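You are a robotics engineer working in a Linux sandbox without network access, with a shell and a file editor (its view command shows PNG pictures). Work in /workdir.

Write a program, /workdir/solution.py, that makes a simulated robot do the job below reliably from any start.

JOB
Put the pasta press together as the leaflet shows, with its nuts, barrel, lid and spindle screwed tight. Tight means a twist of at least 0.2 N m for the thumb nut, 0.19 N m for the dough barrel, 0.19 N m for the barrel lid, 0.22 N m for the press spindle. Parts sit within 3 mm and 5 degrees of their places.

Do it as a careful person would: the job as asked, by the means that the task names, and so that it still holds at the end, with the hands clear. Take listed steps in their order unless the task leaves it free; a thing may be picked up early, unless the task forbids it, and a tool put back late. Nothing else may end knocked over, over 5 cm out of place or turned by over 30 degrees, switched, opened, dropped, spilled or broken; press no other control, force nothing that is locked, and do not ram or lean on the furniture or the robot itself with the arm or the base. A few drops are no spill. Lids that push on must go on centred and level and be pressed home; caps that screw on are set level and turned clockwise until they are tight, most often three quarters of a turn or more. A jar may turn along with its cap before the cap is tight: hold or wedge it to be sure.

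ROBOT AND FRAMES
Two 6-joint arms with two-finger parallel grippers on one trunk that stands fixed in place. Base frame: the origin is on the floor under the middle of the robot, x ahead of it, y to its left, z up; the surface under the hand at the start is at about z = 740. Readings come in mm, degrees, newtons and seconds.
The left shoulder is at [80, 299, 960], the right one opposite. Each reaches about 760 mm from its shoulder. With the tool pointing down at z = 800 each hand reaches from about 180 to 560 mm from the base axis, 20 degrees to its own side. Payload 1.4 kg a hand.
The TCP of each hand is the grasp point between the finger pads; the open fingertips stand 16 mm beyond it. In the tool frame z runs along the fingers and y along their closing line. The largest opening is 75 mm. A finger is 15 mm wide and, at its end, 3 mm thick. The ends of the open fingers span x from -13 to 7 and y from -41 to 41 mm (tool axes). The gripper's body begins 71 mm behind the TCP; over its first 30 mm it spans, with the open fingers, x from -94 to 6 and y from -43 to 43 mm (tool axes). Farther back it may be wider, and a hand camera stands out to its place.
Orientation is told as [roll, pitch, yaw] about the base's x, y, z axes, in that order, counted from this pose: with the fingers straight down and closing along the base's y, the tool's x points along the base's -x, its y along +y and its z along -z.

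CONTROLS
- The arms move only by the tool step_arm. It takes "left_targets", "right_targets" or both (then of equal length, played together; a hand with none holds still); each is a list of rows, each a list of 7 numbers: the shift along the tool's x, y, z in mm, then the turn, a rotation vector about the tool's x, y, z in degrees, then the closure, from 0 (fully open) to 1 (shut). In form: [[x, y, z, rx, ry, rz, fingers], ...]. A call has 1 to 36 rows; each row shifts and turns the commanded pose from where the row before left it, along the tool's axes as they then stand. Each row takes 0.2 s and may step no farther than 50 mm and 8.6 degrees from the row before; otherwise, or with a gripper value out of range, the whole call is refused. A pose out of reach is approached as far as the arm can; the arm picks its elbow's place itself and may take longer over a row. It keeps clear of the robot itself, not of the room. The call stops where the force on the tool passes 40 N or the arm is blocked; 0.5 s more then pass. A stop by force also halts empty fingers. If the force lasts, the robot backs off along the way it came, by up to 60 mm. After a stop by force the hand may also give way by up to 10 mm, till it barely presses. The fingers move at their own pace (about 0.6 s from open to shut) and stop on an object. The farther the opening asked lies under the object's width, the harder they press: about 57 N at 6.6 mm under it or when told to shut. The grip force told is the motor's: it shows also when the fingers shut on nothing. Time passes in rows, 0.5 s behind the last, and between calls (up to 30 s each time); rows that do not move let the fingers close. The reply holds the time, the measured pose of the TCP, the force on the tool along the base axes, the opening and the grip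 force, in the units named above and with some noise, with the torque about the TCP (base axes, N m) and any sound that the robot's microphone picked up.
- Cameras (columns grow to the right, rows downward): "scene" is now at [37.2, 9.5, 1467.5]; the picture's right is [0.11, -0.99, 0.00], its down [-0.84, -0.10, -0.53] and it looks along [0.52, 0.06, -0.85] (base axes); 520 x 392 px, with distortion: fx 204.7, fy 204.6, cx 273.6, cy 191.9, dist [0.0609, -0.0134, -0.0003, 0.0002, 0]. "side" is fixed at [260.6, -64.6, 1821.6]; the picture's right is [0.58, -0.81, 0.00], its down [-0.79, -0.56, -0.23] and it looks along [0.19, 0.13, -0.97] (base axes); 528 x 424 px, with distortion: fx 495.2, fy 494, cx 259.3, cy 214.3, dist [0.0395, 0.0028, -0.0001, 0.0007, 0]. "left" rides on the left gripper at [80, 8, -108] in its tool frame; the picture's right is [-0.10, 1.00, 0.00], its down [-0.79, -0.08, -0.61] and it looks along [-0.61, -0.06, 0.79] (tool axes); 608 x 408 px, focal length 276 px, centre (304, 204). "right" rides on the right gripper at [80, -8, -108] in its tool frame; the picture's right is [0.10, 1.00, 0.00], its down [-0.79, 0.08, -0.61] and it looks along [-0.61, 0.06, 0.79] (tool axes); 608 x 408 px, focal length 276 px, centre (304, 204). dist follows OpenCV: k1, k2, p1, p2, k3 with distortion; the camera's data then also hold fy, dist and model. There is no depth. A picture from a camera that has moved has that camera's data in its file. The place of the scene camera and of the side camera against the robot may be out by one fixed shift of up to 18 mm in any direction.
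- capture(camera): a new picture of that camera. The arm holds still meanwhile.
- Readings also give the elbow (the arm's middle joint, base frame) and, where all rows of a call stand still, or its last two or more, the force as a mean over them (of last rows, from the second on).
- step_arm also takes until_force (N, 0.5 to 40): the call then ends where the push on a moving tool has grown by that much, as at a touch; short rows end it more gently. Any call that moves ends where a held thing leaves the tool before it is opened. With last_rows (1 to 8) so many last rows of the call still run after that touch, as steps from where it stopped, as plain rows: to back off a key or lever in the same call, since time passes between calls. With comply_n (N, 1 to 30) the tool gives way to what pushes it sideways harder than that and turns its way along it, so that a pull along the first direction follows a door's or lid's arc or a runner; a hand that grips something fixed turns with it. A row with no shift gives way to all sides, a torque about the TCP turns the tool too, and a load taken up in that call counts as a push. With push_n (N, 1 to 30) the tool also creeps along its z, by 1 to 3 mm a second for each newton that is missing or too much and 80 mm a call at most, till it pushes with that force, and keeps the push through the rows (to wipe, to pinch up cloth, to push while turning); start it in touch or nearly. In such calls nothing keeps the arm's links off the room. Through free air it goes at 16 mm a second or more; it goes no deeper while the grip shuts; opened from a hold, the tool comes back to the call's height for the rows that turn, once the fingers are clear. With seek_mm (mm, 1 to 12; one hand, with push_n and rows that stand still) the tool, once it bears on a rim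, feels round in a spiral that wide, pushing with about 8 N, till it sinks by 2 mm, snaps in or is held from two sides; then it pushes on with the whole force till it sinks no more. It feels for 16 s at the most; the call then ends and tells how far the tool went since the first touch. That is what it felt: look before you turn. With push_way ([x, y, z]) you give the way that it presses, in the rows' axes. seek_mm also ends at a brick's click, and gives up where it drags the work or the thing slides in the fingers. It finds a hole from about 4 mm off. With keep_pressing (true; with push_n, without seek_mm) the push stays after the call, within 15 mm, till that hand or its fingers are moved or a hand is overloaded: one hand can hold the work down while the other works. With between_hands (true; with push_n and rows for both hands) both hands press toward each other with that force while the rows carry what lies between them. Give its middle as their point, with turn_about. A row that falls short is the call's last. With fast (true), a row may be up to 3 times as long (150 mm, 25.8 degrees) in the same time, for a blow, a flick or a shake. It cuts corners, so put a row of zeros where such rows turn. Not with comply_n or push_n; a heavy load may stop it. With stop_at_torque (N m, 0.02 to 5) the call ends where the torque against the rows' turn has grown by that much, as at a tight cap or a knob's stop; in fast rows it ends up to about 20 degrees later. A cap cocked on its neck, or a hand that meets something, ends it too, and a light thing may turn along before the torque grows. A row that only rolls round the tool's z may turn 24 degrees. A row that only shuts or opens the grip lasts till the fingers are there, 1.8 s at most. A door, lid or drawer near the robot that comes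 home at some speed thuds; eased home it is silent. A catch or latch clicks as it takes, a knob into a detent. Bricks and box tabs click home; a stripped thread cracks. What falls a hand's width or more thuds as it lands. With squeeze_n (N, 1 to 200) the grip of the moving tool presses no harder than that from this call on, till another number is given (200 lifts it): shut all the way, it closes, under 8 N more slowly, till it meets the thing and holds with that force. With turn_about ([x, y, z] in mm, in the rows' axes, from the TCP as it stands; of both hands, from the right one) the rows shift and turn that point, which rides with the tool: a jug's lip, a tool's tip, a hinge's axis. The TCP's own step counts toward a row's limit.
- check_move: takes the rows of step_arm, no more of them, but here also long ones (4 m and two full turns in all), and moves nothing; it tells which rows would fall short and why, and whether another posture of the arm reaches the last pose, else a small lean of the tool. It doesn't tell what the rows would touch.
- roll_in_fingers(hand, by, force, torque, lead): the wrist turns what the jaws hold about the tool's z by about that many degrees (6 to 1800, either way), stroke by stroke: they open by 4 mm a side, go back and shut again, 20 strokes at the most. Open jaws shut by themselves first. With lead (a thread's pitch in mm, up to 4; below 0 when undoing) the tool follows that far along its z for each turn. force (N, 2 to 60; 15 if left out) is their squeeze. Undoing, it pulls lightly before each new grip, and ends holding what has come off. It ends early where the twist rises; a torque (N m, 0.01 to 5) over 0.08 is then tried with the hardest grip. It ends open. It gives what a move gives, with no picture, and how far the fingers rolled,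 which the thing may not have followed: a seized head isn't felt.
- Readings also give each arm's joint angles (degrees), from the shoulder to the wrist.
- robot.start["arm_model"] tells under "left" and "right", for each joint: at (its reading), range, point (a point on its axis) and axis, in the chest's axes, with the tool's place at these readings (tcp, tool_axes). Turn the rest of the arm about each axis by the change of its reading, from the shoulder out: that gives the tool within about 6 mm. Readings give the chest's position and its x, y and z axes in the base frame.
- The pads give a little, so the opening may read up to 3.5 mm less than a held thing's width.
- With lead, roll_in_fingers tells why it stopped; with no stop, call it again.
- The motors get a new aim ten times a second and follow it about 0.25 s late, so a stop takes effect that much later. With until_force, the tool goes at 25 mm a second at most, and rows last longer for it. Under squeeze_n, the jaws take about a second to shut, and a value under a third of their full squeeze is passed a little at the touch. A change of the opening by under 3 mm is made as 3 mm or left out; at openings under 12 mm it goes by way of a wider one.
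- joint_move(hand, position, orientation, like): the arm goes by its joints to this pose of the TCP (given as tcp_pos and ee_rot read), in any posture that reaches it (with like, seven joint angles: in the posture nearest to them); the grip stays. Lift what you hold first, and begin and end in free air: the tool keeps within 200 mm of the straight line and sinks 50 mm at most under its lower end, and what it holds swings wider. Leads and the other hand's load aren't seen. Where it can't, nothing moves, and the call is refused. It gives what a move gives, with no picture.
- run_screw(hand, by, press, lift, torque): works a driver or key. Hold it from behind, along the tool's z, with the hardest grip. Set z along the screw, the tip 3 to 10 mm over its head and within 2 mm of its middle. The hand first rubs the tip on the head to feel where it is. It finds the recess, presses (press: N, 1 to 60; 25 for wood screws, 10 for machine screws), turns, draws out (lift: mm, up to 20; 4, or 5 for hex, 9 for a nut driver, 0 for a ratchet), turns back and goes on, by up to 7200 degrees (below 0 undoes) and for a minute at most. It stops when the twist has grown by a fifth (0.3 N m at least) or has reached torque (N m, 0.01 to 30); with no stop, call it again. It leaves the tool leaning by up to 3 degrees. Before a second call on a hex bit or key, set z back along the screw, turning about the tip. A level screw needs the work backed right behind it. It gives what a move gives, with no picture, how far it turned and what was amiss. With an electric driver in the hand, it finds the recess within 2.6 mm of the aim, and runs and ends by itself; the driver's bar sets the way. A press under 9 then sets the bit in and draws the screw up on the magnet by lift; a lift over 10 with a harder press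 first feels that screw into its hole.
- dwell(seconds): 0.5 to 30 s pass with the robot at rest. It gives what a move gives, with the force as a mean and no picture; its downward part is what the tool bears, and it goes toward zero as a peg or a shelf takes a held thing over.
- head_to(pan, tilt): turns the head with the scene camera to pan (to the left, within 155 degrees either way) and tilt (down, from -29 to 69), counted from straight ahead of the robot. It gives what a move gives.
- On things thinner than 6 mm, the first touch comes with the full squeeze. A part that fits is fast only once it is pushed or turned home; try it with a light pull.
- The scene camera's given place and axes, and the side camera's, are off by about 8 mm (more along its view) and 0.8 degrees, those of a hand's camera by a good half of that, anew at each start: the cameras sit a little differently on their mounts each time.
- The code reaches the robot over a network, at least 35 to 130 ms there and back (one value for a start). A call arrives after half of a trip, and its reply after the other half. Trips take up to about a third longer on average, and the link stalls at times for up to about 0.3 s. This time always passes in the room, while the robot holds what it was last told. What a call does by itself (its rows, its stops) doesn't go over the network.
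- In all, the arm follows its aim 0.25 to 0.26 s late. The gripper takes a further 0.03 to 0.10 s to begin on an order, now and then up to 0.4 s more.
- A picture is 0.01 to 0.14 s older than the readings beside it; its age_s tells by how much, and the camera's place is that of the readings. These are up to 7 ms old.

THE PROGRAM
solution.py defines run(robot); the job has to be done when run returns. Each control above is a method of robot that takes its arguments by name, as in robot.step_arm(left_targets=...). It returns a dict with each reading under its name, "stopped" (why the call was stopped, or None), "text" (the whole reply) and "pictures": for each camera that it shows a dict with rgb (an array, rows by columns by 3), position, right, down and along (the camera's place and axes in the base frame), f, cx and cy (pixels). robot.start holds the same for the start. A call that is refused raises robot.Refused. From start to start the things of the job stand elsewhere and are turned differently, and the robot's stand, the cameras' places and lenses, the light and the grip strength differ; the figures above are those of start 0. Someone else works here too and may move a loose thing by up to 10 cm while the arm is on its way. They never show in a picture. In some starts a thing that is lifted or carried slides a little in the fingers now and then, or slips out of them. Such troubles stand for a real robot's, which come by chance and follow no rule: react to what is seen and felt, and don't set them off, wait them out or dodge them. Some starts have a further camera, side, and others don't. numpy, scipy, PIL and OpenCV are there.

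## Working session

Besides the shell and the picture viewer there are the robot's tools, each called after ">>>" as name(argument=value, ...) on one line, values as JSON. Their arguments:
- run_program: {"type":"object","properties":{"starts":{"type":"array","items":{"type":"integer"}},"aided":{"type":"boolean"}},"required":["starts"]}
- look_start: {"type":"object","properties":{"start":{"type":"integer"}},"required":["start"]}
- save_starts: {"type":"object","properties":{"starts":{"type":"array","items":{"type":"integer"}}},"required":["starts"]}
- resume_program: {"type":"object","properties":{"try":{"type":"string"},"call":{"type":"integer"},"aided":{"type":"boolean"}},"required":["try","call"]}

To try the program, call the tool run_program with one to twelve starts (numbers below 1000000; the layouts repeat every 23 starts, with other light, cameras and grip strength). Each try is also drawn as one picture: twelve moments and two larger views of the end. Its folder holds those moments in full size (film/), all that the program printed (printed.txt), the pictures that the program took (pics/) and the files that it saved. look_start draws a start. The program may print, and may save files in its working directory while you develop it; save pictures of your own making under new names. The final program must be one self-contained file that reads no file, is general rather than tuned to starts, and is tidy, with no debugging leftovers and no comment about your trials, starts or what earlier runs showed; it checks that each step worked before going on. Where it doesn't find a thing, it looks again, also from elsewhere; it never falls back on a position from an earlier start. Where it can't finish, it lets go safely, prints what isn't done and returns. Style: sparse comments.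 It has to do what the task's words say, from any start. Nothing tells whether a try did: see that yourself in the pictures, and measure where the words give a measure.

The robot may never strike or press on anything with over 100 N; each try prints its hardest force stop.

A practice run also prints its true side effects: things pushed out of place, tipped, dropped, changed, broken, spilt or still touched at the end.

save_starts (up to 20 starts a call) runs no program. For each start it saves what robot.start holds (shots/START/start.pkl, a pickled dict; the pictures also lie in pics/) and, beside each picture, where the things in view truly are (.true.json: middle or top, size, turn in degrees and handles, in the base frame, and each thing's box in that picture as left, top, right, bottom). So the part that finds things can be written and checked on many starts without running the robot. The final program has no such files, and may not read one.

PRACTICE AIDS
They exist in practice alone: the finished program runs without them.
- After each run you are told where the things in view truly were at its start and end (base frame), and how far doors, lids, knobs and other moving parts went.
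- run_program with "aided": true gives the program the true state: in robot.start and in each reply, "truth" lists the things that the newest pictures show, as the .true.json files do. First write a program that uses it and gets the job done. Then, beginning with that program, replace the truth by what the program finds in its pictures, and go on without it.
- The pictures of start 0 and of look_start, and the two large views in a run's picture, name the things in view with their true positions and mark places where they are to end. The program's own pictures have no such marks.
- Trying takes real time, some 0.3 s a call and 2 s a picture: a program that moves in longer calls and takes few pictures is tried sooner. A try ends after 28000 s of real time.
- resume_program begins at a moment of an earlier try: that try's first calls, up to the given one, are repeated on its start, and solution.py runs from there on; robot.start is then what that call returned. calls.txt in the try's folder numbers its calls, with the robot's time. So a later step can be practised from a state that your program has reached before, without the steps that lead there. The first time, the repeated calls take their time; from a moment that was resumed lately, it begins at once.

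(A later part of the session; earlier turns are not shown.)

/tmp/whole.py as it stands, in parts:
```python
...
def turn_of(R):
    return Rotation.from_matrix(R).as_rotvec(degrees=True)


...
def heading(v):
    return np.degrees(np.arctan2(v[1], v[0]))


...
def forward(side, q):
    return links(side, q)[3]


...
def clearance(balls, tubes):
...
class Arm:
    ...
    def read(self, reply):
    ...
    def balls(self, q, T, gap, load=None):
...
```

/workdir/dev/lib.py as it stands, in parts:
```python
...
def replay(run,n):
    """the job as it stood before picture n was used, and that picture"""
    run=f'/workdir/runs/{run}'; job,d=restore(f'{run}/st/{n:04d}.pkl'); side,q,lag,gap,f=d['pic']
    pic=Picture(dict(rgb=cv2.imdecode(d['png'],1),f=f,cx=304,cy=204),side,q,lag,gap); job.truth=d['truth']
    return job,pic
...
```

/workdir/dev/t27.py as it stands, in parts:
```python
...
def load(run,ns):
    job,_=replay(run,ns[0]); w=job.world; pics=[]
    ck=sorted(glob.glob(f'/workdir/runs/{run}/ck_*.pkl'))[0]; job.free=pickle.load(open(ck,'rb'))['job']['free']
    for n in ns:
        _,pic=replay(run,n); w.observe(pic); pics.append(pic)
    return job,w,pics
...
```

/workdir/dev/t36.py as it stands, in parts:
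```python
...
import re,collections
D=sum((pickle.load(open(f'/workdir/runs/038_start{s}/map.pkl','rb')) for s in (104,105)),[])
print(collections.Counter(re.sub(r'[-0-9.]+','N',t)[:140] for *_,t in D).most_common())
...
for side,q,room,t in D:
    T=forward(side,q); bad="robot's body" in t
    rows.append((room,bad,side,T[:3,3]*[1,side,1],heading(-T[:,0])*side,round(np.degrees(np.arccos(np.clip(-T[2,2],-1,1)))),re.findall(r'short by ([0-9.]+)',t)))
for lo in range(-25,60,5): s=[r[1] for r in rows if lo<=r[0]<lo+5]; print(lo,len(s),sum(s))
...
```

```bash
cd /workdir/dev; cat > t37.py <<'EOF'
from lib import *
import re
D=sum((pickle.load(open(f'/workdir/runs/038_start{s}/map.pkl','rb')) for s in (104,105)),[])
job,_=replay('037_start105',454); arms={a.side:a for a in job.arms}
B=[arms[s].balls(q,forward(s,q),75) for s,q,_,_ in D]; bad=np.array(["robot's body" in t for *_,t in D])
def rooms(tubes): return np.array([clearance(b,np.array(tubes,float)) for b in B])
plane={(x,z):rooms([(x-10000,0,0,10000,0,z)]) for x in (160,164,168,172,176) for z in (861,870,880,890,900)}
sh={(x,r,z):rooms([(x,s*300,0,r,0,z) for s in (1,-1)]) for x in (60,) for r in (50,60,70,80,90) for z in (930,960,1000,1040)}
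neck={r:rooms([(-60,0,0,r,0,1500)]) for r in (130,145,160)}
res=[]
for a,b,c in product(plane,sh,neck):
    r=np.minimum(np.minimum(plane[a],sh[b]),neck[c]); res.append((4*(bad&(r>1)).sum()+(~bad&(r<=1)).sum(),(bad&(r>1)).sum(),(bad&(r>6)).sum(),(~bad&(r<=1)).sum(),a,b,c))
for r in sorted(res)[:12]: print(r)
a,b,c=sorted(res)[0][-3:]; r=np.minimum(np.minimum(plane[a],sh[b]),neck[c])
for i in np.flatnonzero(bad&(r>1)):
    s,q,_,t=D[i]; T=forward(s,q); print(round(r[i]),(T[:3,3]*[1,s,1]).round(),round(heading(-T[:,0])*s),re.findall(r'short by ([0-9.]+)',t),q.round())
EOF
python t37.py
```

```text
(156, 5, 0, 136, (172, 861), (60, 60, 1000), 130)
(156, 11, 2, 112, (168, 861), (60, 60, 1000), 130)
(157, 5, 0, 137, (172, 861), (60, 60, 1040), 130)
(157, 11, 2, 113, (168, 861), (60, 60, 1040), 130)
(158, 3, 0, 146, (172, 861), (60, 70, 1000), 130)
(158, 9, 2, 122, (168, 861), (60, 70, 1000), 130)
(162, 3, 0, 150, (172, 861), (60, 70, 1040), 130)
(162, 9, 2, 126, (168, 861), (60, 70, 1040), 130)
(165, 6, 3, 141, (172, 861), (60, 70, 960), 130)
(165, 12, 5, 117, (168, 861), (60, 70, 960), 130)
(166, 8, 3, 134, (172, 861), (60, 60, 960), 130)
(166, 14, 5, 110, (168, 861), (60, 60, 960), 130)
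5 [220. 213. 829.] 5 ['9.0'] [-39. -26. 162.  21. -20. -40.]
3 [164. 371. 903.] 130 ['35.0'] [ 54. -32. 145.  67.  -0. -76.]
4 [250.  13. 805.] -125 ['9.0'] [-63.  31. 108.  42.  -0.  62.]
4 [234. -26. 792.] -139 ['6.0'] [-60.  31. 109.  36.  20.  79.]
1 [258. -62. 785.] -142 ['14.0'] [ 63.  41.  93.  44. -10. -79.]
```

```bash
cd /workdir/runs; grep -h -E "SOUND" 037_*/out.txt | cut -d' ' -f3- | sort | uniq -c; grep -E "send stopped \[\"" 037_*/out.txt | cut -c1-220; grep -v settle 037_start110/out.txt | grep -B14 -A14 SETBACK | cut -c1-220;  grep -v settle 037_start104/out.txt | grep -B4 -A14 -m1 SETBACK | cut -c1-220
```

```text
037_start105/out.txt:831s #456 send stopped ["left hand out of reach, approached as far as the arm can: row 1 (row 1: the arm would meet the robot's body; short by 20.0 mm and 2.0 degrees)"] [ 1.4 -4.   0.4] [0. 0. 0.]
037_start114/out.txt:806s #444 send stopped ["left hand out of reach, approached as far as the arm can: row 27 (row 27: the arm would meet the robot's body; short by 6.0 mm and 0.0 degrees)"] [1.1 1.3 3.2] [0.17 0.04 0.0
037_start114/out.txt:810s #448 send stopped ["left hand out of reach, approached as far as the arm can: row 1 (row 1: the arm would meet the robot's body; short by 6.0 mm and 1.0 degrees)"] [-1.5 -0.4  2.2] [0.04 0.16 0.
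037_start114/out.txt:811s #450 send stopped ["left hand out of reach, approached as far as the arm can: row 1 (row 1: the arm would meet the robot's body; short by 6.0 mm and 1.0 degrees)"] [2.9 0.6 1.3] [-0.03  0.08 -0.
1067s #600 look lid*:0.95
1067s #600 held 0.95 [ 6.55 -0.11 18.66] [ 0.01 -0.25 -0.01] 56.9 truth (486,286 z27-50 yaw136 tilt0)
1070s #602 set down [481.87 279.9  741.09] 0.88
1074s #606 look lid:0.98
1074s #606 INSERT lid 0 1.08 left Grip(yaw=-2.733348925679036, tilt=0, hold=Hold(pinch=13, width=58, opening=75, wall=0, short=0)) Grip(yaw=21.762537232492477, tilt=0, hold=Hold(pinch=13, width=58, opening=75, wall=0, sh
1077s #608 look lid:0.94
1078s #610 look lid:0.91
1080s #612 look lid:0.93
1082s #614 take lid pinch at [-1.08  0.31  6.8 ] lean [-0.   -0.08 -0.2 ]
1084s #615 gap 56.9 59.8
1085s #617 look lid*:0.88
1085s #617 held 0.88 [-0.94 -0.07 19.95] [ 0.18  0.06 -0.  ] 56.9 truth (485,285 z34-57 yaw136 tilt0)
1091s #619 look base:0.34 dish:0.98 plate:0.46 nut:0.24 nut:0.35 nut:0.28 barrel:0.97 lid*:0.91
1091s #619 held 0.91 [-0.91 -0.06 19.95] [ 0.22 -0.02 -0.  ] 56.9 truth (296,25 z181-203 yaw161 tilt1)
1091s #619 SETBACK the base is not where it was
1097s #622 look base:0.96 dish:1.00 leg:0.17 lid*:0.92
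1097s #622 held 0.92 [-0.97 -0.06 20.  ] [ 0.3  -0.17 -0.  ] 56.9 truth (397,195 z25-47 yaw120 tilt0)
1100s #624 set down [392.21 190.42 740.78] 0.95
1104s #628 look base:0.92 dish:0.94 leg:0.11 leg:0.10 lid:0.95
1107s #630 look base:0.81 dish:0.94 leg:0.83 leg:0.41 plate:0.76 nut:0.82 nut:0.43 barrel:0.93 lid:0.99
1110s #632 look base:0.97
1116s #634 look base:0.85 dish:0.95 leg:1.00 leg:0.90 plate:0.80 nut:0.87 nut:0.80 barrel:0.93 piston:0.90
1116s #634 spots [(0.74, array([392., 191., 740.])), (0.72, array([393., 191., 740.]))] [(0.33, array([392., 192.])), (0.31, array([366., 200.])), (0.19, array([728., 266.])), (0.1, array([144., -36.]))]
1120s #636 look base:0.94 dish:0.99 leg:0.85 leg:0.97 plate:0.79 nut:0.79 lid:0.95
1124s #638 look base:0.93 dish:1.00 leg:0.93 lid:0.97
1128s #640 look base:0.72 dish:0.86 leg:0.81 plate:0.90 nut:0.86 lid:0.98
1128s #640 best pose [(0, 249), (90, 25), (180, 190)]
1128s #640 examined lid [0.96 0.97 0.99 0.96 0.96 0.98] [392.27 191.25 750.54] 0.0 
1128s #640 INSERT lid 0 1.03 left Grip(yaw=-18.123747012105902, tilt=0, hold=Hold(pinch=13, width=58, opening=75, wall=0, short=0)) Grip(yaw=21.682969021961128, tilt=0, hold=Hold(pinch=13, width=58, opening=75, wall=0, s
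260s #159 CHECKPOINT dish
260s #159 SITE None True []
260s #159 INSERT leg 0 0.37 right Grip(yaw=-24.49791826644978, tilt=10, hold=Hold(pinch=48, width=21.8, opening=44, wall=0, short=0)) Grip(yaw=61.25933429795847, tilt=10, hold=Hold(pinch=48, width=21.8, opening=44, wall=
272s #163 look leg:0.25 plate:0.21 nut:0.10 nut:0.37 spindle:0.18 holder:0.21
272s #163 SETBACK the leg is not where it was
280s #167 look base:0.37 dish:0.46 leg:0.16 barrel:0.51 piston:0.30
283s #169 look base:0.31 dish:0.55 piston:0.24 lid:0.27
286s #171 look leg:0.94 plate:0.91 nut:0.87 barrel:0.91
289s #173 look leg:0.04 piston:0.23 lid:0.25
289s #173 picked out [('base', array([293.74,  35.91]))]
296s #175 look leg:0.96 plate:0.85 nut:0.97 nut:0.99 spindle:0.82 holder:0.86
299s #177 look plate:0.38 nut:0.19 nut:0.18 nut:0.32 spindle:0.31 holder:0.27
299s #177 spots [(0.57, array([ 439., -471.,  740.])), (0.54, array([ 438., -470.,  740.]))] [(0.38, array([ 598., -614.])), (0.3, array([ 478., -624.])), (0.25, array([ 530., -534.])), (0.24, array([ 458., -494.]))]
304s #179 look leg:0.19 plate:0.76 nut:0.20 nut:0.26 spindle:0.47 holder:0.49
307s #181 look leg:0.77 plate:0.32 nut:0.44 nut:0.36 nut:0.73 piston:0.31 holder:0.33
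311s #183 look leg:0.96 nut:0.69 spindle:0.81 holder:0.88
311s #183 best pose [(0, 75), (90, -20)]
311s #183 examined leg [0.93 0.84 0.94 0.96 0.81 0.95] [ 438.18 -472.31  770.03] 0.01 
311s #183 SITE None True []
```

```bash
cd /workdir/dev; cat pecks.py; python pecks.py 037; cat slips.py
```

```text
import re,glob,sys,collections,numpy as np
S=collections.defaultdict(list); C=collections.defaultdict(list); H=collections.defaultdict(list)
vec=lambda l:[np.array(x.split(),float) for x in re.findall(r'\[([-\d. e]+)\]',l)]
for d in sorted(glob.glob(f'/workdir/runs/{sys.argv[1]}*')):
    L=open(d+'/out.txt').read().splitlines(); s=d.split('start')[-1]
    for i,l in enumerate(L):
        if ' peck ' in l:
            k=l.split()[3]; v=vec(l); t=next((x for x in L[i+1:i+60] if ' then ' in x or ' peck ' in x or 'SETBACK' in x or 'CHECK' in x),'')
            th=vec(t)[0][2] if ' then ' in t else None
            again='(0, 0)' not in l or any(' peck ' in x for x in L[max(j for j in range(i) if 'INSERT' in L[j]):i])
            S[k].append(f"{'*'*again}{s}:{v[-2][2]:.1f}/{th if th is None else round(th,1)}")
        if ' CHECK ' in l:
            k=l.split()[3]; v=vec(l)[0]; C[k].append(f"{l.split()[4]}/{v[2]:.1f}/{float(l.split(']')[1].split()[0]):.1f}")
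        if l.split()[2:3]==['held'] and l.split()[3]!='None': H[re.findall(r'(\w+)\*:',L[i-1]+' x*:')[0]].append(float(l.split()[3]))
for k in S: print(k,' '.join(S[k]))
print()
for k in C: print(k,' '.join(C[k]))
for k in H: print(k,np.percentile(H[k],[0,5,50]).round(2),end='; ')
dish 104:-2.7/None 105:-3.2/None 106:-2.6/None 107:-3.3/None 108:-2.9/None 109:-3.0/None 110:-3.2/None 111:-3.9/None 112:-2.9/None 113:-3.3/None 114:-3.6/None 115:-3.2/None
leg 104:-2.9/-12.7 104:-2.0/-9.7 104:-3.1/-9.2 105:-5.5/-14.1 105:-5.8/-14.1 105:-2.9/-13.6 106:-2.4/-10.1 106:-2.7/-11.3 106:-2.7/-12.2 107:-6.0/-15.6 107:-3.6/-12.6 107:-1.9/-7.7 108:-7.2/-13.9 108:-4.3/-13.3 108:-5.6/-13.6 109:-5.0/-14.6 109:-3.4/-13.4 109:-2.9/-12.3 110:-5.1/-14.2 110:-4.3/-13.0 110:-3.3/-9.6 111:-3.9/-11.9 111:-4.2/-13.5 111:-1.3/-8.3 112:-6.0/-18.6 112:-5.4/-15.9 112:-3.8/-12.0 113:-5.9/-15.2 113:-7.0/-17.8 113:-4.1/-12.2 114:-6.2/-16.6 114:-3.2/-12.1 114:-5.6/-13.1 115:-5.7/-15.8 115:-2.5/-10.7 115:-3.1/-10.4
plate 105:-2.9/-12.4 106:-6.2/-16.7 107:-6.3/-16.4 108:-6.9/-17.2 109:-4.2/-16.1 110:-4.6/-14.3 111:-6.2/-14.2 112:-4.3/-12.6 113:-3.9/-12.6 114:-6.8/-16.4 115:-6.6/-14.1
nut 105:-2.9/-8.9 105:-3.2/-8.9 106:-2.7/-8.8 106:-3.2/-8.6 106:-5.0/-7.6 107:-3.6/-8.3 107:-3.8/-8.4 107:-3.2/-8.6 108:-6.2/-7.3 108:-6.4/-7.7 108:-3.1/-8.2 109:-3.3/-9.3 109:-3.5/-8.5 109:-3.6/-8.6 110:-2.9/-7.9 110:-3.5/-8.0 110:-3.1/-8.6 111:-3.2/-9.6 111:-3.8/-8.2 111:-3.5/-9.0 112:-3.5/-9.1 112:-2.2/-8.6 112:-6.6/-8.1 113:-3.7/-8.5 113:-3.5/-8.0 113:-3.1/-8.7 114:-3.8/-9.0 114:-2.4/-8.4 114:-4.8/-8.6 115:-2.4/-7.8 115:-3.1/-7.7 115:-2.7/-7.6
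die 106:-2.1/-10.5 107:-2.9/-11.4 108:-2.2/-10.8 109:-3.0/-11.0 110:-7.3/-10.7 111:-3.0/-11.2 112:-2.5/-10.7 113:-3.9/-11.0 114:-2.6/-10.6 115:-5.8/-10.1
barrel 106:-5.9/-8.1 107:-4.2/-8.5 108:-6.3/-8.5 109:-5.9/-7.9 110:-6.2/-8.5 111:-6.3/-8.1 112:-5.0/-7.7 113:-5.9/-8.2 114:-5.0/-8.2 115:-3.5/-8.3
piston 106:-3.4/-11.8 107:-4.0/-14.4 108:-5.8/-15.4 109:-2.5/-12.3 110:-5.1/-14.0 111:-4.6/-13.7 112:-1.6/-10.2 113:-3.6/-12.5 114:-2.5/-9.6 115:-2.0/-11.0
lid 106:-1.6/-7.8 107:-6.2/-7.7 108:-6.0/-7.6 109:-1.9/-8.0 110:-2.0/-7.6 111:-6.2/-7.1 112:-4.8/-7.6 113:-5.1/-7.6 114:-6.5/-8.0 115:-5.2/-6.4
spindle 106:-4.5/-12.4 107:-5.7/-16.6 108:-5.3/-14.4 109:-3.8/-12.7 110:-5.3/-13.3 111:-4.0/-12.5 112:-3.0/-11.9 113:-3.8/-12.6 114:-3.1/-12.7 115:-3.3/-11.8

dish 0.99/14.4/0.1 0.97/14.1/0.3 0.99/13.5/0.3 0.98/14.2/0.3 0.99/13.4/0.1 0.98/13.9/0.2 0.99/13.6/0.1 0.99/13.4/0.4 0.98/14.2/0.1 0.97/13.4/0.3 0.98/14.1/0.2 0.99/13.6/0.4
leg 0.79/13.5/1.5 0.82/13.6/1.2 0.94/14.7/1.2 0.82/14.2/1.4 0.96/13.8/0.5 0.77/13.6/0.8 0.82/13.2/0.5 0.96/13.8/0.5 0.95/13.0/0.6 0.96/14.5/0.3 0.92/12.8/0.7 0.92/13.5/1.1 0.89/13.5/0.1 0.94/13.3/0.4 0.94/13.7/0.4 0.91/13.9/0.4 0.82/14.4/0.5 0.78/13.1/1.3 0.77/13.5/1.0 0.98/14.3/0.3 0.95/12.9/0.3 0.89/12.0/0.6 0.88/12.8/0.3 0.89/14.5/1.5 0.94/14.4/0.4 0.95/13.8/0.5 0.87/13.5/0.7 0.82/13.0/0.5 0.93/12.7/0.2 0.99/14.1/0.6 0.96/12.6/0.5 0.82/13.2/0.4 0.94/13.2/0.4 0.97/13.4/0.2 0.91/14.1/0.5 0.83/13.4/0.8
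plate 0.92/73.1/0.1 0.92/73.4/0.4 0.93/74.0/0.5 0.93/73.5/0.3 0.91/73.2/0.1 0.93/73.2/0.2 0.89/73.7/0.7 0.93/73.6/0.4 0.9/73.6/0.5 0.9/73.6/0.5 0.92/74.2/0.4
nut 0.88/82.0/1.6 0.9/80.9/0.2 0.88/81.3/0.9 0.93/81.5/1.9 0.91/81.0/0.3 0.87/81.2/0.2 0.83/80.6/1.5 0.89/80.4/1.3 0.92/81.3/1.1 0.92/82.0/0.3 0.94/80.9/0.8 0.8/81.6/1.8 0.91/80.7/0.8 0.91/80.6/0.8 0.91/81.5/0.2 0.95/80.7/0.5 0.86/80.5/0.4 0.91/81.0/0.6 0.77/79.8/0.7 0.88/80.8/1.8 0.91/81.0/0.7 0.88/81.6/0.3 0.9/81.9/0.9 0.87/81.8/0.3 0.94/80.6/1.0 0.82/82.2/0.4 0.85/80.1/0.8 0.74/82.7/1.1 0.83/81.4/1.0 0.92/81.1/0.9 0.94/81.3/1.1 0.94/80.9/0.7
die 0.92/82.8/1.3 0.86/81.9/1.3 0.88/82.0/1.4 0.86/82.1/0.7 0.91/82.5/1.4 0.92/81.3/0.7 0.9/82.0/0.6 0.92/82.4/0.8 0.88/82.4/1.5 0.92/82.6/0.6
barrel 0.97/80.5/0.3 0.92/82.0/0.4 0.92/81.4/0.3 0.97/80.3/0.5 0.94/80.3/0.4 0.96/80.7/0.6 0.95/80.8/0.5 0.94/79.9/0.3 0.91/81.3/0.1 0.95/80.9/0.4
piston 0.82/101.4/1.2 0.93/101.0/0.3 None/100.0/0.1 0.74/101.0/1.0 None/100.0/0.0 0.81/101.3/1.0 None/100.0/0.0 0.96/101.4/0.5 0.8/101.2/0.5 None/100.0/0.0
lid 0.92/148.2/0.3 0.85/149.2/0.4 0.91/149.3/0.4 0.88/148.5/0.8 0.91/148.4/0.4 0.88/148.8/0.7 0.86/147.8/0.9 0.98/148.3/0.3 0.9/148.3/0.6 0.92/149.0/0.4
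spindle 0.85/144.6/0.7 0.92/143.1/0.7 0.95/145.3/3.1 0.92/143.1/0.8 0.91/143.9/0.6 0.81/142.7/0.2 0.94/142.2/1.0 0.94/142.3/0.7 0.84/145.3/1.5 0.9/145.0/0.8
dish [0.95 0.96 0.99]; leg [0.74 0.8  0.91]; barrel [0.79 0.81 0.89]; nut [0.78 0.84 0.92]; plate [0.8  0.83 0.9 ]; die [0.75 0.78 0.84]; piston [0.73 0.83 0.91]; lid [0.78 0.83 0.9 ]; spindle [0.87 0.88 0.93]; from lib import *
import re
for d in sorted(glob.glob('/workdir/runs/0*_start*')):
    try: L=open(d+'/out.txt').read().splitlines()
    except Exception: continue
    for i,l in enumerate(L):
        if ('STOPPED' in l and 'left the tool' in l) or 'slipped out' in l:
            n=int(l.split()[1][1:]); step=[x for x in L[:i] if re.search('ASIDE|INSERT|HAUL',x)]
            if not step: continue
            kind=step[-1].split()[3]; held=[x for x in L[:i] if ' held ' in x and 'STOP' not in x and 'SETB' not in x]
            n0=int(step[-1].split()[1][1:])
            res=None; seen=[]
            for f in sorted(glob.glob(d+'/st/*.pkl')):
                m=int(f[-8:-4])
                if m>n and m<n+70:
                    t=[(t['centre'],t['tilt']) for t in pickle.load(open(f,'rb'))['truth'] if NAME.get(t['name'])==kind]
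                    if t and len(t)>=World.COUNTS[kind]: res=t; break
            print(d.split('/')[-1],n,kind,step[-1].split()[2],re.findall(r'tilt=(\d+)',step[-1])[:1],re.findall(r'row (\d+)',l),'calls since',n-n0,'last held',int(held[-1].split()[1][1:])-n if held else None,res)
```

```bash
cd /workdir/runs; grep -E "FITTED" 037_start110/out.txt | sed 's/truth.*) (/ base (/' | cut -c1-140; grep -B28 -m1 "FITTED barrel" 037_start110/out.txt | grep -v settle | cut -c1-200; for s in 106 107 108 109 111 112 113 114 115; do grep -E "FITTED (plate|die|barrel|lid|spindle)" 037_start$s/out.txt | grep -o "([0-9]*,[-0-9]* z0-9[0-9] yaw[-0-9]*" | sed 's/z0-9. //' | tr '\n' ' '; echo; done
```

```text
219s #131 FITTED dish 0.99 [ 1.11  0.12 13.56]  base (296,26 z0-95 yaw3 tilt0)
257s #161 FITTED leg 0.77 [-57.16 -33.    14.  ]  base (296,26 z0-95 yaw3 tilt0)
302s #193 FITTED leg 0.98 [ 0. 66. 14.]  base (296,26 z0-95 yaw3 tilt0)
336s #220 FITTED leg 0.95 [ 57.16 -33.    14.  ]  base (296,26 z0-95 yaw3 tilt0)
375s #251 FITTED plate 0.93 [ 0.28 -0.61 73.2 ]  base (296,26 z0-95 yaw3 tilt0)
538s #320 FITTED nut 0.91 [-57.16 -33.    82.  ]  base (297,25 z0-95 yaw3 tilt0)
705s #403 FITTED nut 0.95 [ 57.16 -33.    82.  ]  base (296,26 z0-95 yaw3 tilt0)
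866s #463 FITTED nut 0.86 [ 0. 66. 82.]  base (296,25 z0-95 yaw2 tilt0)
901s #491 FITTED die 0.91 [ 0.13 -0.36 82.  ]  base (296,25 z0-95 yaw2 tilt0)
998s #554 FITTED barrel 0.94 [ 0.12 -0.37 82.  ]  base (295,25 z0-95 yaw-3 tilt0)
1049s #588 FITTED piston 0.9 [ -0.1   -0.37 100.  ]  base (295,25 z0-95 yaw-3 tilt0)
1204s #679 FITTED lid 0.91 [ -0.06  -0.28 149.  ]  base (295,25 z0-95 yaw-3 tilt0)
1441s #802 FITTED spindle 0.91 [  0.01  -0.17 145.  ]  base (295,25 z0-95 yaw-3 tilt0)
952s #530 tighten 5 [-0.19  1.13 -1.31 -1.22 -0.97  1.29] [ 0.08 -0.01  0.14] 57.2
952s #531 tighten 7 [-0.22  1.05 -1.27  1.17  0.8   1.35] [ 0.11 -0.32  0.12] 57.2
958s #532 stroke [ 2.15  1.39 61.41] 98.75 [ 0.07 -1.36  0.91 -1.23 -0.47  1.37] [-0.02  0.39  0.16] 57.2
962s #533 back 1 0.78 [-2.18 -0.22 -0.58] -95.21
965s #534 STOPPED step_arm stopped in row 7 (left hand): the torque grew by the amount asked; the commanded pose is now the measured one
965s #534 send stopped [] [ 4.1 -0.3  2.7] [-1.1 -0.7 -0.1]
965s #535 stroke [-1.55 -1.13 58.09] -72.47 [ 0.03 -0.08  0.08 -0.1   0.02  0.13] [-0.74 -0.57  0.14] 57.6
966s #536 tighten 3 [-0.25  1.25 -1.58  1.44 -0.08  1.61] [ 0.41 -0.04  0.08] 57.6
967s #537 tighten 5 [ 0.    1.04 -1.2   1.14 -0.86  0.97] [-0.19 -0.33  0.11] 57.6
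968s #538 tighten 7 [-0.24  1.19 -1.43 -1.13  0.78  1.42] [0.61 0.06 0.1 ] 57.6
976s #539 stroke [ 2.23  1.03 57.06] 98.33 [ 0.09 -1.66  0.59 -0.62 -0.48  1.79] [-0.59 -0.18  0.1 ] 57.6
980s #540 back 2 0.0 [-1.79 -1.23 -0.01] -94.93
984s #541 STOPPED step_arm stopped in row 11 (left hand): the torque grew by the amount asked; the commanded pose is now the measured one
984s #541 send stopped [] [ 3.3 -0.3  1.8] [-0.92 -0.2  -0.11]
984s #542 stroke [-2.47 -0.17 57.96] -40.41 [-0.01  0.   -0.02 -0.05 -0.09  0.39] [-0.62 -0.17  0.14] 57.2
985s #543 tighten 3 [-0.3   1.37 -1.61  1.42 -0.05  1.79] [0.51 0.08 0.1 ] 57.2
986s #544 tighten 5 [-0.27  1.28 -1.5   1.35 -0.93  1.43] [ 0.09 -0.12  0.09] 57.2
987s #545 tighten 7 [-0.32  1.34 -1.58  1.4   0.86  1.87] [0.76 0.16 0.12] 57.2
990s #546 STOPPED step_arm stopped in row 14 (left hand): the torque grew by the amount asked; the commanded pose is now the measured one
990s #546 send stopped [] [-1.3  4.3 -0.7] [ 0.27  0.83 -0.46]
991s #547 stroke [-0.94  0.08 57.41] 37.78 [ 0.04  0.05 -0.07  0.23 -0.05  0.54] [0.24 0.63 0.11] 57.2
992s #548 tighten 3 [-0.4  -1.75  1.15 -1.4   0.73  2.89] [ 0.15 -0.08  0.43] 57.2
993s #549 tighten 5 [-0.45 -1.93  1.39 -1.48 -1.04  3.64] [-0.16 -0.26  0.44] 57.2
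994s #550 tighten 7 [-0.52 -1.94  1.35 -1.39  0.83  4.77] [0.32 0.08 0.75] 57.2
998s #554 look base:0.69 dish:0.96 leg:0.23 plate:0.54 nut:0.18 nut:0.20 nut:0.18 die:0.76 barrel:0.94
998s #554 CHECK barrel 0.94 [ 0.1  -0.58 80.28] 0.37 truth (296,25 z82-159 yaw-44 tilt0) (295,25 z0-95 yaw-3 tilt0)
998s #554 FITTED barrel 0.94 [ 0.12 -0.37 82.  ] truth (296,25 z82-159 yaw-44 tilt0) (295,25 z0-95 yaw-3 tilt0)
(286,43 yaw26 (286,43 yaw26 (286,43 yaw26 (286,43 yaw26 (286,43 yaw26 
(321,-50 yaw174 (321,-50 yaw174 (321,-50 yaw174 (321,-50 yaw174 (321,-50 yaw174 
(291,-25 yaw-31 (291,-25 yaw-31 (291,-25 yaw-31 (291,-25 yaw-31 (286,-20 yaw-73 
(293,-34 yaw-121 (293,-34 yaw-121 (293,-34 yaw-122 (293,-34 yaw-122 (293,-34 yaw-122 
(295,-46 yaw58 (295,-46 yaw58 (295,-46 yaw58 (295,-46 yaw58 (295,-46 yaw58 
(277,-51 yaw145 (277,-52 yaw145 (277,-52 yaw145 (277,-52 yaw145 (277,-52 yaw145 
(294,-56 yaw47 (294,-55 yaw47 (294,-55 yaw45 (294,-55 yaw45 (294,-55 yaw45 
(293,-34 yaw161 (293,-34 yaw161 (294,-34 yaw159 (294,-34 yaw159 (294,-34 yaw159 
(282,22 yaw66 (282,22 yaw66 (282,22 yaw65 (282,22 yaw65 (285,23 yaw35 
```

```bash
cd /workdir/runs; python - <<'EOF'
import cv2, numpy as np
ims=[cv2.imread(f'/workdir/runs/037_start110/ov/{n:04d}.jpg') for n in (619,630)]
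cv2.imwrite('/tmp/a.png',np.vstack(ims))
EOF
```

```text
(no output)
```

View /tmp/a.png

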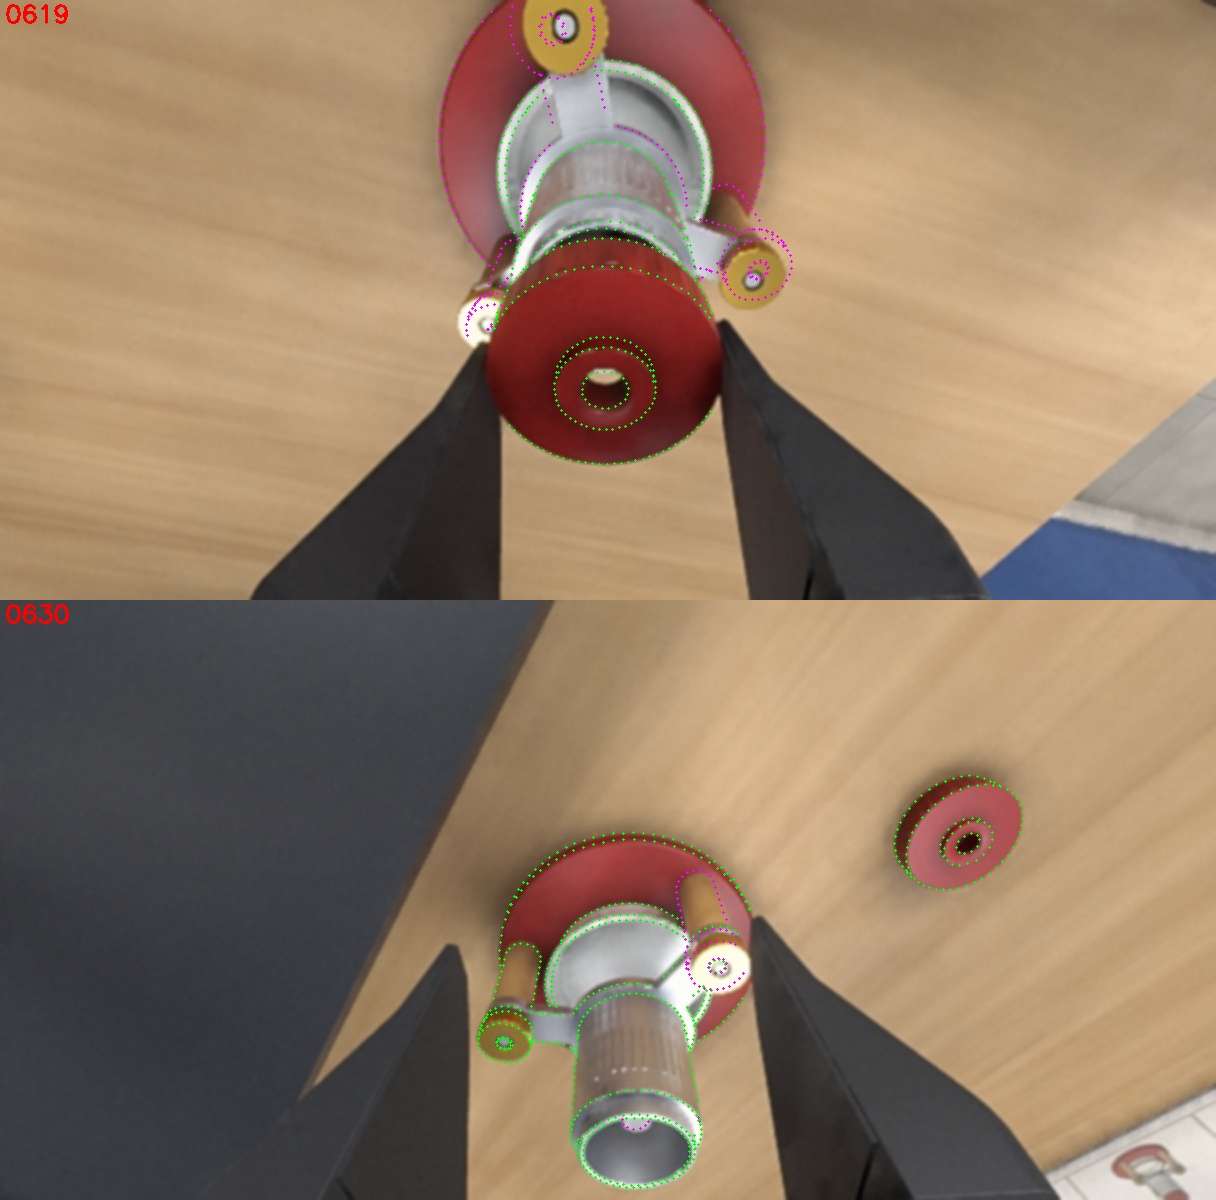

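```bash
cd /workdir/runs; for s in 108 115; do grep -v -E "settle|STOPPED" 037_start$s/out.txt | grep -B42 "FITTED spindle" | cut -c1-170; echo; done
```

```text
1347s #761 back 5 3.55 [ 0.82  1.21 -1.25] -85.82
1353s #762 stroke [ 0.08  0.99 50.06] 82.7 [-0.38 -1.58  0.69 -0.88  0.66  1.4 ] [ 0.23 -0.02  0.13] 25.8
1358s #763 back 6 2.8 [1.25 2.64 1.54] -84.45
1364s #764 stroke [ 0.14  0.96 51.97] 82.74 [-0.51 -1.32  0.99 -1.2   0.39  1.37] [-0.07  0.13  0.11] 25.8
1369s #765 back 7 2.06 [1.02 1.18 0.83] -84.26
1374s #766 stroke [ 0.13  0.93 50.26] 83.23 [-0.5  -1.35  0.81 -1.1   0.39  0.87] [-0.21  0.12  0.12] 25.8
1379s #767 back 8 1.31 [-1.84  0.3  -1.49] -84.11
1379s #768 look base:0.93 dish:0.97 leg:0.72 plate:0.93 nut:0.93 nut:1.00 nut:0.93 barrel:0.99 lid:0.90 spindle:0.91
1379s #768    seen 1.45 truth (292,-25 z148-203 yaw141 tilt0)
1388s #769 send stopped [] [-4.6 -2.5  0.3] [-0.82  0.36 -0.07]
1388s #770 stroke [ 1.09  0.18 47.75] 66.99 [-0.   -0.13  0.19  0.05  0.02  0.9 ] [-0.4   0.23  0.14] 25.8
1389s #771 tighten 3 [-0.25 -1.8   1.25 -1.61 -0.05  1.34] [0.04 0.13 0.11] 25.8
1390s #772 tighten 5 [-0.13 -1.79  1.26 -1.57 -0.18  1.55] [0.09 0.25 0.16] 25.8
1391s #773 tighten 7 [-0.28 -1.65  1.06 -1.45 -1.04  1.31] [-0.23  0.25  0.13] 25.8
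1393s #774 stroke [ 0.79  0.4  47.67] 82.35 [-0.4  -1.57  0.66 -0.75 -1.53  1.77] [-0.09 -0.15  0.11] 25.8
1397s #775 back 9 0.71 [ 0.7  -1.38  1.55] -84.02
1401s #776 send stopped [] [2.1 2.5 1.6] [ 0.08 -0.17 -0.12]
1402s #777 stroke [-0.01 -0.02 50.19] -22.94 [ 0.03 -0.03  0.05 -0.05  0.09  0.13] [ 0.1  -0.18 -0.01] 25.8
1403s #778 tighten 3 [-0.32  1.23 -1.38  1.24 -0.25  1.43] [0.05 0.17 0.11] 25.8
1404s #779 tighten 5 [-0.34  1.37 -1.58 -1.03 -1.07  1.42] [-0.13  0.29  0.14] 25.8
1405s #780 tighten 7 [-0.31  1.3  -1.54  1.36 -0.22  1.54] [0.09 0.16 0.11] 25.8
1411s #781 stroke [-0.51  1.25 49.81] 83.15 [-0.41 -1.35  0.95 -1.3  -1.12  0.97] [-0.44  0.26  0.13] 25.8
1415s #782 back 10 0.01 [ 0.21 -0.45 -0.7 ] -84.03
1424s #783 stroke [ 0.54  0.83 46.86] 83.05 [-0.3  -1.77  1.01 -1.22  0.74  1.07] [-0.03  0.3   0.12] 25.8
1429s #784 back 11 0.01 [-0.78  0.31  0.02] -83.72
1436s #785 send stopped [] [-2.6 -0.6  1.1] [-0.8   0.56 -0.13]
1437s #786 stroke [ 0.94 -0.18 47.54] 79.46 [-0.03  0.05 -0.06  0.12  0.01  0.17] [-0.64  0.46  0.08] 25.8
1438s #787 tighten 3 [-0.08 -1.7   1.08 -1.36 -0.    1.34] [-0.12  0.23  0.12] 25.8
1439s #788 tighten 5 [-0.24 -1.58  0.93 -1.32 -0.03  0.98] [-0.13  0.28  0.09] 25.8
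1440s #789 tighten 7 [ 0.1  -1.76  1.22 -0.22 -0.09  1.22] [0.05 0.08 0.08] 25.8
1440s #789 stroke [ 0.6   0.25 47.41] 86.08 [ 0.1  -1.76  1.22 -0.22 -0.09  1.22] [0.05 0.08 0.08] 25.8
1445s #790 back 12 0.01 [0.11 0.3  1.33] -81.09
1445s #791 look base:0.92 dish:0.98 leg:0.69 plate:0.94 nut:0.90 nut:0.92 nut:0.90 barrel:0.97 lid:0.89 spindle:0.91
1445s #791    seen -1.22 truth (292,-25 z145-200 yaw139 tilt0)
1453s #793 stroke [-1.89  1.3  45.44] 73.99 [-1.35 -1.55  0.93  0.17 -2.25 10.13] [-0.15 -0.45  1.42] 26.2
1458s #794 back 13 0.01 [ 1.56 -1.24  0.01] -94.08
1460s #795 send stopped [] [3.1 7.2 4.2] [ 0.19 -0.44 -0.39]
1461s #796 stroke [-4.42  4.88 47.93] -79.9 [ 0.01 -0.05  0.13 -0.16  0.12  0.01] [ 0.12 -0.3  -0.03] 25.8
1462s #797 tighten 3 [-0.33  1.41 -1.78  1.26 -0.98  3.24] [ 0.23 -0.38  0.61] 25.8
1463s #798 tighten 5 [-0.49  1.42 -1.85 -1.35 -0.09  4.57] [ 0.64 -0.34  0.88] 25.8
1466s #802 look base:0.25 dish:0.42 plate:0.17 nut:0.03 nut:0.12 nut:0.07 barrel:0.78 lid:0.47 spindle:0.95
1466s #802 CHECK spindle 0.95 [  1.15   0.55 145.29] 3.1 truth (287,-20 z145-200 yaw-6 tilt0) (286,-20 z0-95 yaw-73 tilt0)
1466s #802 FITTED spindle 0.95 [  0.02  -0.67 145.  ] truth (287,-20 z145-200 yaw-6 tilt0) (286,-20 z0-95 yaw-73 tilt0)

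1465s #841 back 1 6.06 [-3.49 -0.92 -5.33] -87.26
1472s #844 stroke [ 1.74  0.17 50.98] 79.62 [-0.37 -2.    0.87 -0.88  0.9   1.91] [-0.09 -0.19  0.1 ] 25.8
1477s #845 back 2 5.31 [-0.13 -1.34  3.42] -87.7
1484s #847 stroke [ 0.73 -0.69 51.21] 79.51 [-0.45 -1.74  0.85 -0.81  0.34  2.01] [-0.05 -0.16  0.12] 25.8
1489s #848 back 3 4.56 [-0.68 -0.52  1.56] -87.38
1494s #849 stroke [ 1.37 -0.1  52.66] 79.88 [-0.52 -1.65  1.2  -1.27  0.45  1.64] [-0.23 -0.23  0.11] 25.8
1499s #850 back 4 3.81 [ 1.57 -0.07  1.66] -86.89
1499s #851 look base:0.98 dish:0.99 leg:0.74 leg:0.85 plate:0.89 nut:0.96 nut:0.94 barrel:0.98 lid:0.92 spindle:0.89
1499s #851    seen 3.65 truth (283,23 z151-206 yaw40 tilt0)
1504s #852 stroke [-0.3  -1.46 52.29] 80.08 [-0.27 -1.2   0.72 -0.88 -1.36  1.42] [-0.03  0.1   0.1 ] 25.8
1508s #853 back 5 2.91 [ 0.2  -0.97  1.09] -85.5
1514s #854 stroke [ 1.68  0.49 51.04] 80.01 [-0.41 -1.32  0.69 -0.91 -0.89  1.49] [-0.2   0.19  0.17] 25.8
1518s #855 back 6 2.16 [-0.06  0.47 -0.1 ] -86.82
1523s #856 send stopped [] [-2.5  5.3  0.6] [ 0.51  0.66 -0.08]
1524s #857 stroke [ 0.93  0.38 49.71] 60.28 [ 0.01 -0.07  0.09  0.19 -0.    0.9 ] [0.24 0.25 0.13] 25.8
1525s #858 tighten 3 [-0.28 -1.83  1.29 -1.58  0.77  1.59] [ 0.05 -0.08  0.12] 25.8
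1526s #859 tighten 5 [-0.29 -1.61  1.02 -1.38 -1.1   1.27] [0.19 0.15 0.13] 25.8
1527s #860 tighten 7 [-0.25 -1.4   0.74 -1.23 -0.08  0.72] [0.5  0.32 0.12] 25.8
1528s #861 stroke [ 1.48  0.   49.53] 79.76 [-0.46 -1.61  0.94 -1.05 -1.12  1.74] [-0.22 -0.01  0.16] 25.8
1533s #862 back 7 1.41 [ 0.65  0.09 -0.48] -86.84
1540s #863 stroke [ 0.93 -0.54 48.46] 80.0 [-0.3  -1.89  1.23 -1.37 -0.97  1.5 ] [-0.16  0.02  0.12] 25.8
1545s #864 back 8 0.66 [-0.32  0.67 -2.56] -86.59
1545s #865 look base:0.92 dish:0.98 leg:0.80 leg:0.89 plate:0.91 nut:0.93 nut:0.98 barrel:0.98 lid:0.92 spindle:0.88
1545s #865    seen 0.89 truth (283,23 z148-203 yaw41 tilt0)
1556s #868 stroke [ 1.54  0.5  47.99] 79.87 [-0.37 -1.55  0.75 -0.96 -0.83  1.63] [-0.01  0.2   0.13] 25.8
1561s #869 back 9 0.14 [-1.68  0.53 -0.92] -87.12
1568s #870 stroke [ 1.79  0.45 46.57] 80.18 [-0.39 -1.64  0.73 -0.94 -0.84  1.31] [-0.02  0.08  0.13] 25.8
1573s #871 back 10 0.0 [ 0.28  0.38 -0.56] -86.83
1582s #872 stroke [ 0.66 -0.39 46.49] 80.19 [-0.3  -1.5   0.58 -0.8  -1.02  1.3 ] [-0.09  0.04  0.1 ] 25.8
1587s #873 back 11 0.0 [ 1.19 -1.53 -0.15] -86.3
1593s #874 stroke [ 1.67  0.11 47.37] 79.47 [-0.38 -1.79  1.15 -1.21 -0.85  2.03] [-0.32 -0.32  0.11] 25.8
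1598s #875 back 12 0.0 [ 1.22 -0.75  1.45] -87.57
1598s #876 look base:0.90 dish:0.98 leg:0.57 leg:0.83 plate:0.95 nut:0.95 nut:0.92 barrel:0.97 lid:0.87 spindle:0.90
1598s #876    seen -1.83 truth (283,23 z145-200 yaw41 tilt0)
1609s #881 stroke [ 5.2   0.41 44.96] 71.89 [-1.59 -1.66  1.04  0.66 -1.98  9.6 ] [-0.33  0.28  1.62] 26.5
1614s #882 back 13 0.0 [-3.46  3.05 -3.04] -95.58
1619s #884 send stopped [] [1.8 0.3 2.4] [-0.18 -0.17  0.15]
1620s #885 stroke [ 4.19  0.62 49.43] -91.51 [-0.05  0.05 -0.04 -0.01 -0.01  0.25] [-0.14 -0.16  0.16] 25.6
1620s #886 tighten 3 [-0.28  1.14 -1.51  0.95 -0.03  3.53] [-0.54 -0.54  0.62] 25.6
1622s #887 tighten 5 [-0.07  1.13 -1.47 -1.79 -0.98  5.15] [-0.44 -0.4   1.  ] 25.6
1625s #891 look base:0.69 dish:0.85 leg:0.22 leg:0.07 plate:0.34 nut:0.17 nut:0.12 nut:0.10 barrel:0.99 lid:0.86 spindle:0.90
1625s #891 CHECK spindle 0.9 [  0.99  -0.28 145.02] 0.76 truth (286,23 z145-200 yaw-94 tilt0) (285,23 z0-95 yaw35 tilt0)
1625s #891 FITTED spindle 0.9 [  0.87  -0.05 145.  ] truth (286,23 z145-200 yaw-94 tilt0) (285,23 z0-95 yaw35 tilt0)
```

```bash
cd /workdir/dev; cat > t38.py <<'EOF'
from lib import *
import re
rows=[]
for d in sorted(glob.glob('/workdir/runs/03[457]_start*')):
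    try: S=pickle.load(open(d+'/sends.pkl','rb'))
    except Exception: continue
    L=open(d+'/out.txt').read().splitlines()
    stops={int(l.split()[1][1:]):int(re.findall(r'row (\d+)',l)[0]) for l in L if 'STOPPED' in l and 'torque grew' in l}
    after={}
    for l in L:
        if ' send stopped ' in l: after[int(l.split()[1][1:])]=np.array(re.findall(r'\[([-\d. e]+)\]',l)[-1].split(),float)
    strokes={int(l.split()[1][1:]) for l in L if ' stroke [' in l}
    prev=None
    for name,side,n,q0,aim,aims,q1,held,force,moment in S:
        if name=='follow' and n in strokes and len(aims)>2 and aims[-1][5]>q0[5]+3:
            second=prev==n or any(f'#{k} tighten' in '\n'.join(L) for k in (n-1,n-2) if (k==n-1 and n-1 not in stops) or (k==n-2 and n-1 in stops))
            first=aims[0] if second else q0-[0,.3,.15,0,0,0]
            w=turn_of(forward(side,first)[:3,:3]@forward(side,aim)[:3,:3].T)
            stopped=n-1 in stops
            m=after.get(n-1,moment)
            nxt=[l for l in L if ' tighten ' in l and n<int(l.split()[1][1:])<=n+3]
            mz=max([float(re.findall(r'\[([-\d. e]+)\]',l)[-1].split()[2]) for l in nxt],default=0) if stopped else m[2]
            rows.append((second,stopped,mz,w,m,d[-12:],n,stops.get(n-1)))
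for second in (0,1):
    R=[r for r in rows if r[0]==second]
    print('second',second,len(R),'false',sum(r[1] and r[2]<.27 for r in R),'true',sum(r[1] and r[2]>=.27 for r in R),'missed',sum(not r[1] and r[2]>.6 for r in R))
print('missed'); [print(r[0],r[3],r[4],r[5],r[6]) for r in rows if not r[1] and r[2]>.6]
print('false'); [print(r[0],r[3],r[4],round(r[3]@r[4]/norm(r[3]),2),r[7]) for r in [r for r in rows if r[1] and r[2]<.27][:25]]
print('true'); [print(r[0],r[3],r[4],round(r[3]@r[4]/norm(r[3]),2),r[7]) for r in [r for r in rows if r[1] and r[2]>=.27][:25]]
EOF
python t38.py
```

```text
second 0 1748 false 572 true 129 missed 10
second 1 782 false 297 true 67 missed 0
missed
False [-0.13  0.05 -0.01] [-0.36  0.16  1.4 ] s/034_start0 1479
False [-0.73  1.75 -1.61] [-0.23  0.03  0.93] /035_start47 404
False [-0.09  0.16  0.09] [-0.08 -0.23  1.64] /035_start47 760
False [ 0.06 -0.04  0.06] [ 0.12 -0.55  1.63] /035_start50 976
False [ 1.64  1.24 -2.05] [-0.13  0.14  0.68] /035_start60 415
False [-1.99  0.69 -2.11] [-0.19  0.15  0.86] /035_start64 356
False [-1.11  1.85 -1.41] [-0.09  0.02  0.72] 037_start108 460
False [-0.12 -0.    0.08] [-0.15 -0.45  1.42] 037_start108 793
False [-2.04 -0.07 -1.96] [-0.1   0.04  0.64] 037_start114 338
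False [0.21 0.33 0.01] [-0.33  0.28  1.62] 037_start115 881
false
False [ 1.64 -1.34  0.05] [-0.32 -0.02 -0.05] -0.24 12
True [-2.06  6.62 -4.58] [-0.79  0.42 -0.04] 0.55 4
False [-1.6   0.35 -1.7 ] [ 0.5  -0.33 -0.15] -0.28 4
False [-1.68  0.16 -2.21] [ 0.38 -0.54 -0.1 ] -0.18 7
True [ 3.78 -2.67 -4.26] [ 0.48 -0.61 -0.07] 0.6 3
False [-1.5   0.07 -2.12] [ 0.03 -0.35 -0.07] 0.03 7
True [ 3.44 -0.42 -4.39] [-0.64  0.18 -0.06] -0.36 12
False [-1.8   0.33 -1.84] [ 0.03 -0.47 -0.08] -0.02 6
False [-1.75 -0.04 -2.06] [ 0.49 -0.53 -0.09] -0.24 6
False [-1.76  0.19 -2.25] [ 0.56 -0.61 -0.13] -0.28 6
True [ 1.26 -3.86 -4.02] [-0.57  0.63 -0.11] -0.47 25
False [-1.53  0.2  -1.46] [ 0.35 -0.49 -0.11] -0.22 6
True [ 4.11 -4.47 -3.8 ] [ 0.33 -0.52 -0.08] 0.56 3
False [-1.85  0.29 -1.82] [ 0.5  -0.62 -0.09] -0.36 6
False [-1.86 -0.22 -2.17] [ 0.03 -0.18 -0.09] 0.06 6
False [-1.22  1.26 -2.15] [ 0.17 -0.23 -0.07] -0.12 6
True [ 3.8   0.48 -3.91] [-0.6  0.1 -0.1] -0.34 12
False [-1.93 -0.09 -2.19] [ 0.27 -0.31 -0.12] -0.08 6
True [ 6.43 -1.39 -3.93] [-0.64  0.08 -0.07] -0.52 11
False [-1.22  1.26 -2.15] [ 0.67 -0.26 -0.09] -0.34 4
True [ 3.8   0.62 -5.01] [-0.51  0.14 -0.04] -0.26 12
True [-5.31  0.08 -4.36] [-0.63  0.14 -0.08] 0.54 3
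False [-1.33  1.18 -2.35] [ 0.75 -0.3  -0.1 ] -0.38 4
False [-1.31  1.29 -2.3 ] [ 0.09 -0.26 -0.13] -0.05 8
True [ 6.39 -0.59 -4.64] [ 0.55 -0.44 -0.13] 0.55 3
true
True [ 3.61 -0.35 -4.59] [-0.52  0.03 -0.3 ] -0.09 17
True [ 2.57 -2.43 -4.1 ] [ 0.15 -0.03 -0.31] 0.32 18
True [-1.44 -3.06 -3.93] [ 0.13  0.38 -0.51] 0.13 19
False [ 1.87  0.61 -2.26] [0.17 0.35 0.05] 0.14 22
True [-3.92 -0.47 -3.92] [-0.01  0.07 -0.41] 0.29 20
False [ 0.2  -1.08 -1.13] [-0.19 -0.28  0.44] -0.15 3
False [-2.38  0.88 -2.24] [-0.18  0.09 -0.21] 0.29 26
True [ 2.68  1.11 -4.55] [-0.59  0.03 -0.29] -0.04 17
True [ 2.14 -3.48 -3.36] [-0.42  0.13 -0.29] -0.07 21
False [-0.4  -0.74 -0.  ] [-0.17  0.03 -0.48] 0.06 3
False [ 0.19  1.94 -2.23] [-0.58 -0.52 -0.37] -0.1 4
True [ 1.51 -1.47 -4.43] [-0.62  0.01 -0.55] 0.3 5
False [ 0.15  0.06 -0.05] [-0.7  -0.12 -0.65] -0.48 5
False [ 0.06 -0.08 -0.1 ] [ 0.31  0.52 -0.69] 0.33 5
False [-1.04  1.5  -2.32] [ 0.24 -0.27 -0.4 ] 0.09 5
True [ 3.06 -0.47 -4.11] [-0.54  0.29 -0.16] -0.22 23
True [-0.12 -0.47 -5.24] [-0.08 -0.11 -0.38] 0.39 18
False [ 1.6   0.4  -2.21] [ 0.56  0.5  -0.42] 0.73 27
True [-5.86 -2.41 -4.54] [ 0.    0.24 -0.37] 0.14 6
False [ 0.03 -1.44 -1.14] [ 0.36  0.65 -0.42] -0.24 23
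False [-1.68  0.4  -2.26] [ 0.01 -0.09 -0.22] 0.16 22
False [ 1.91  0.95 -2.1 ] [ 0.07  0.1  -0.34] 0.31 24
False [-1.95 -0.27 -2.13] [ 0.03  0.05 -0.3 ] 0.2 15
True [ 2.06 -0.04 -4.33] [-0.11  0.12 -0.32] 0.24 16
True [-1.97 -3.05 -4.39] [-0.05 -0.15 -0.4 ] 0.41 12
```

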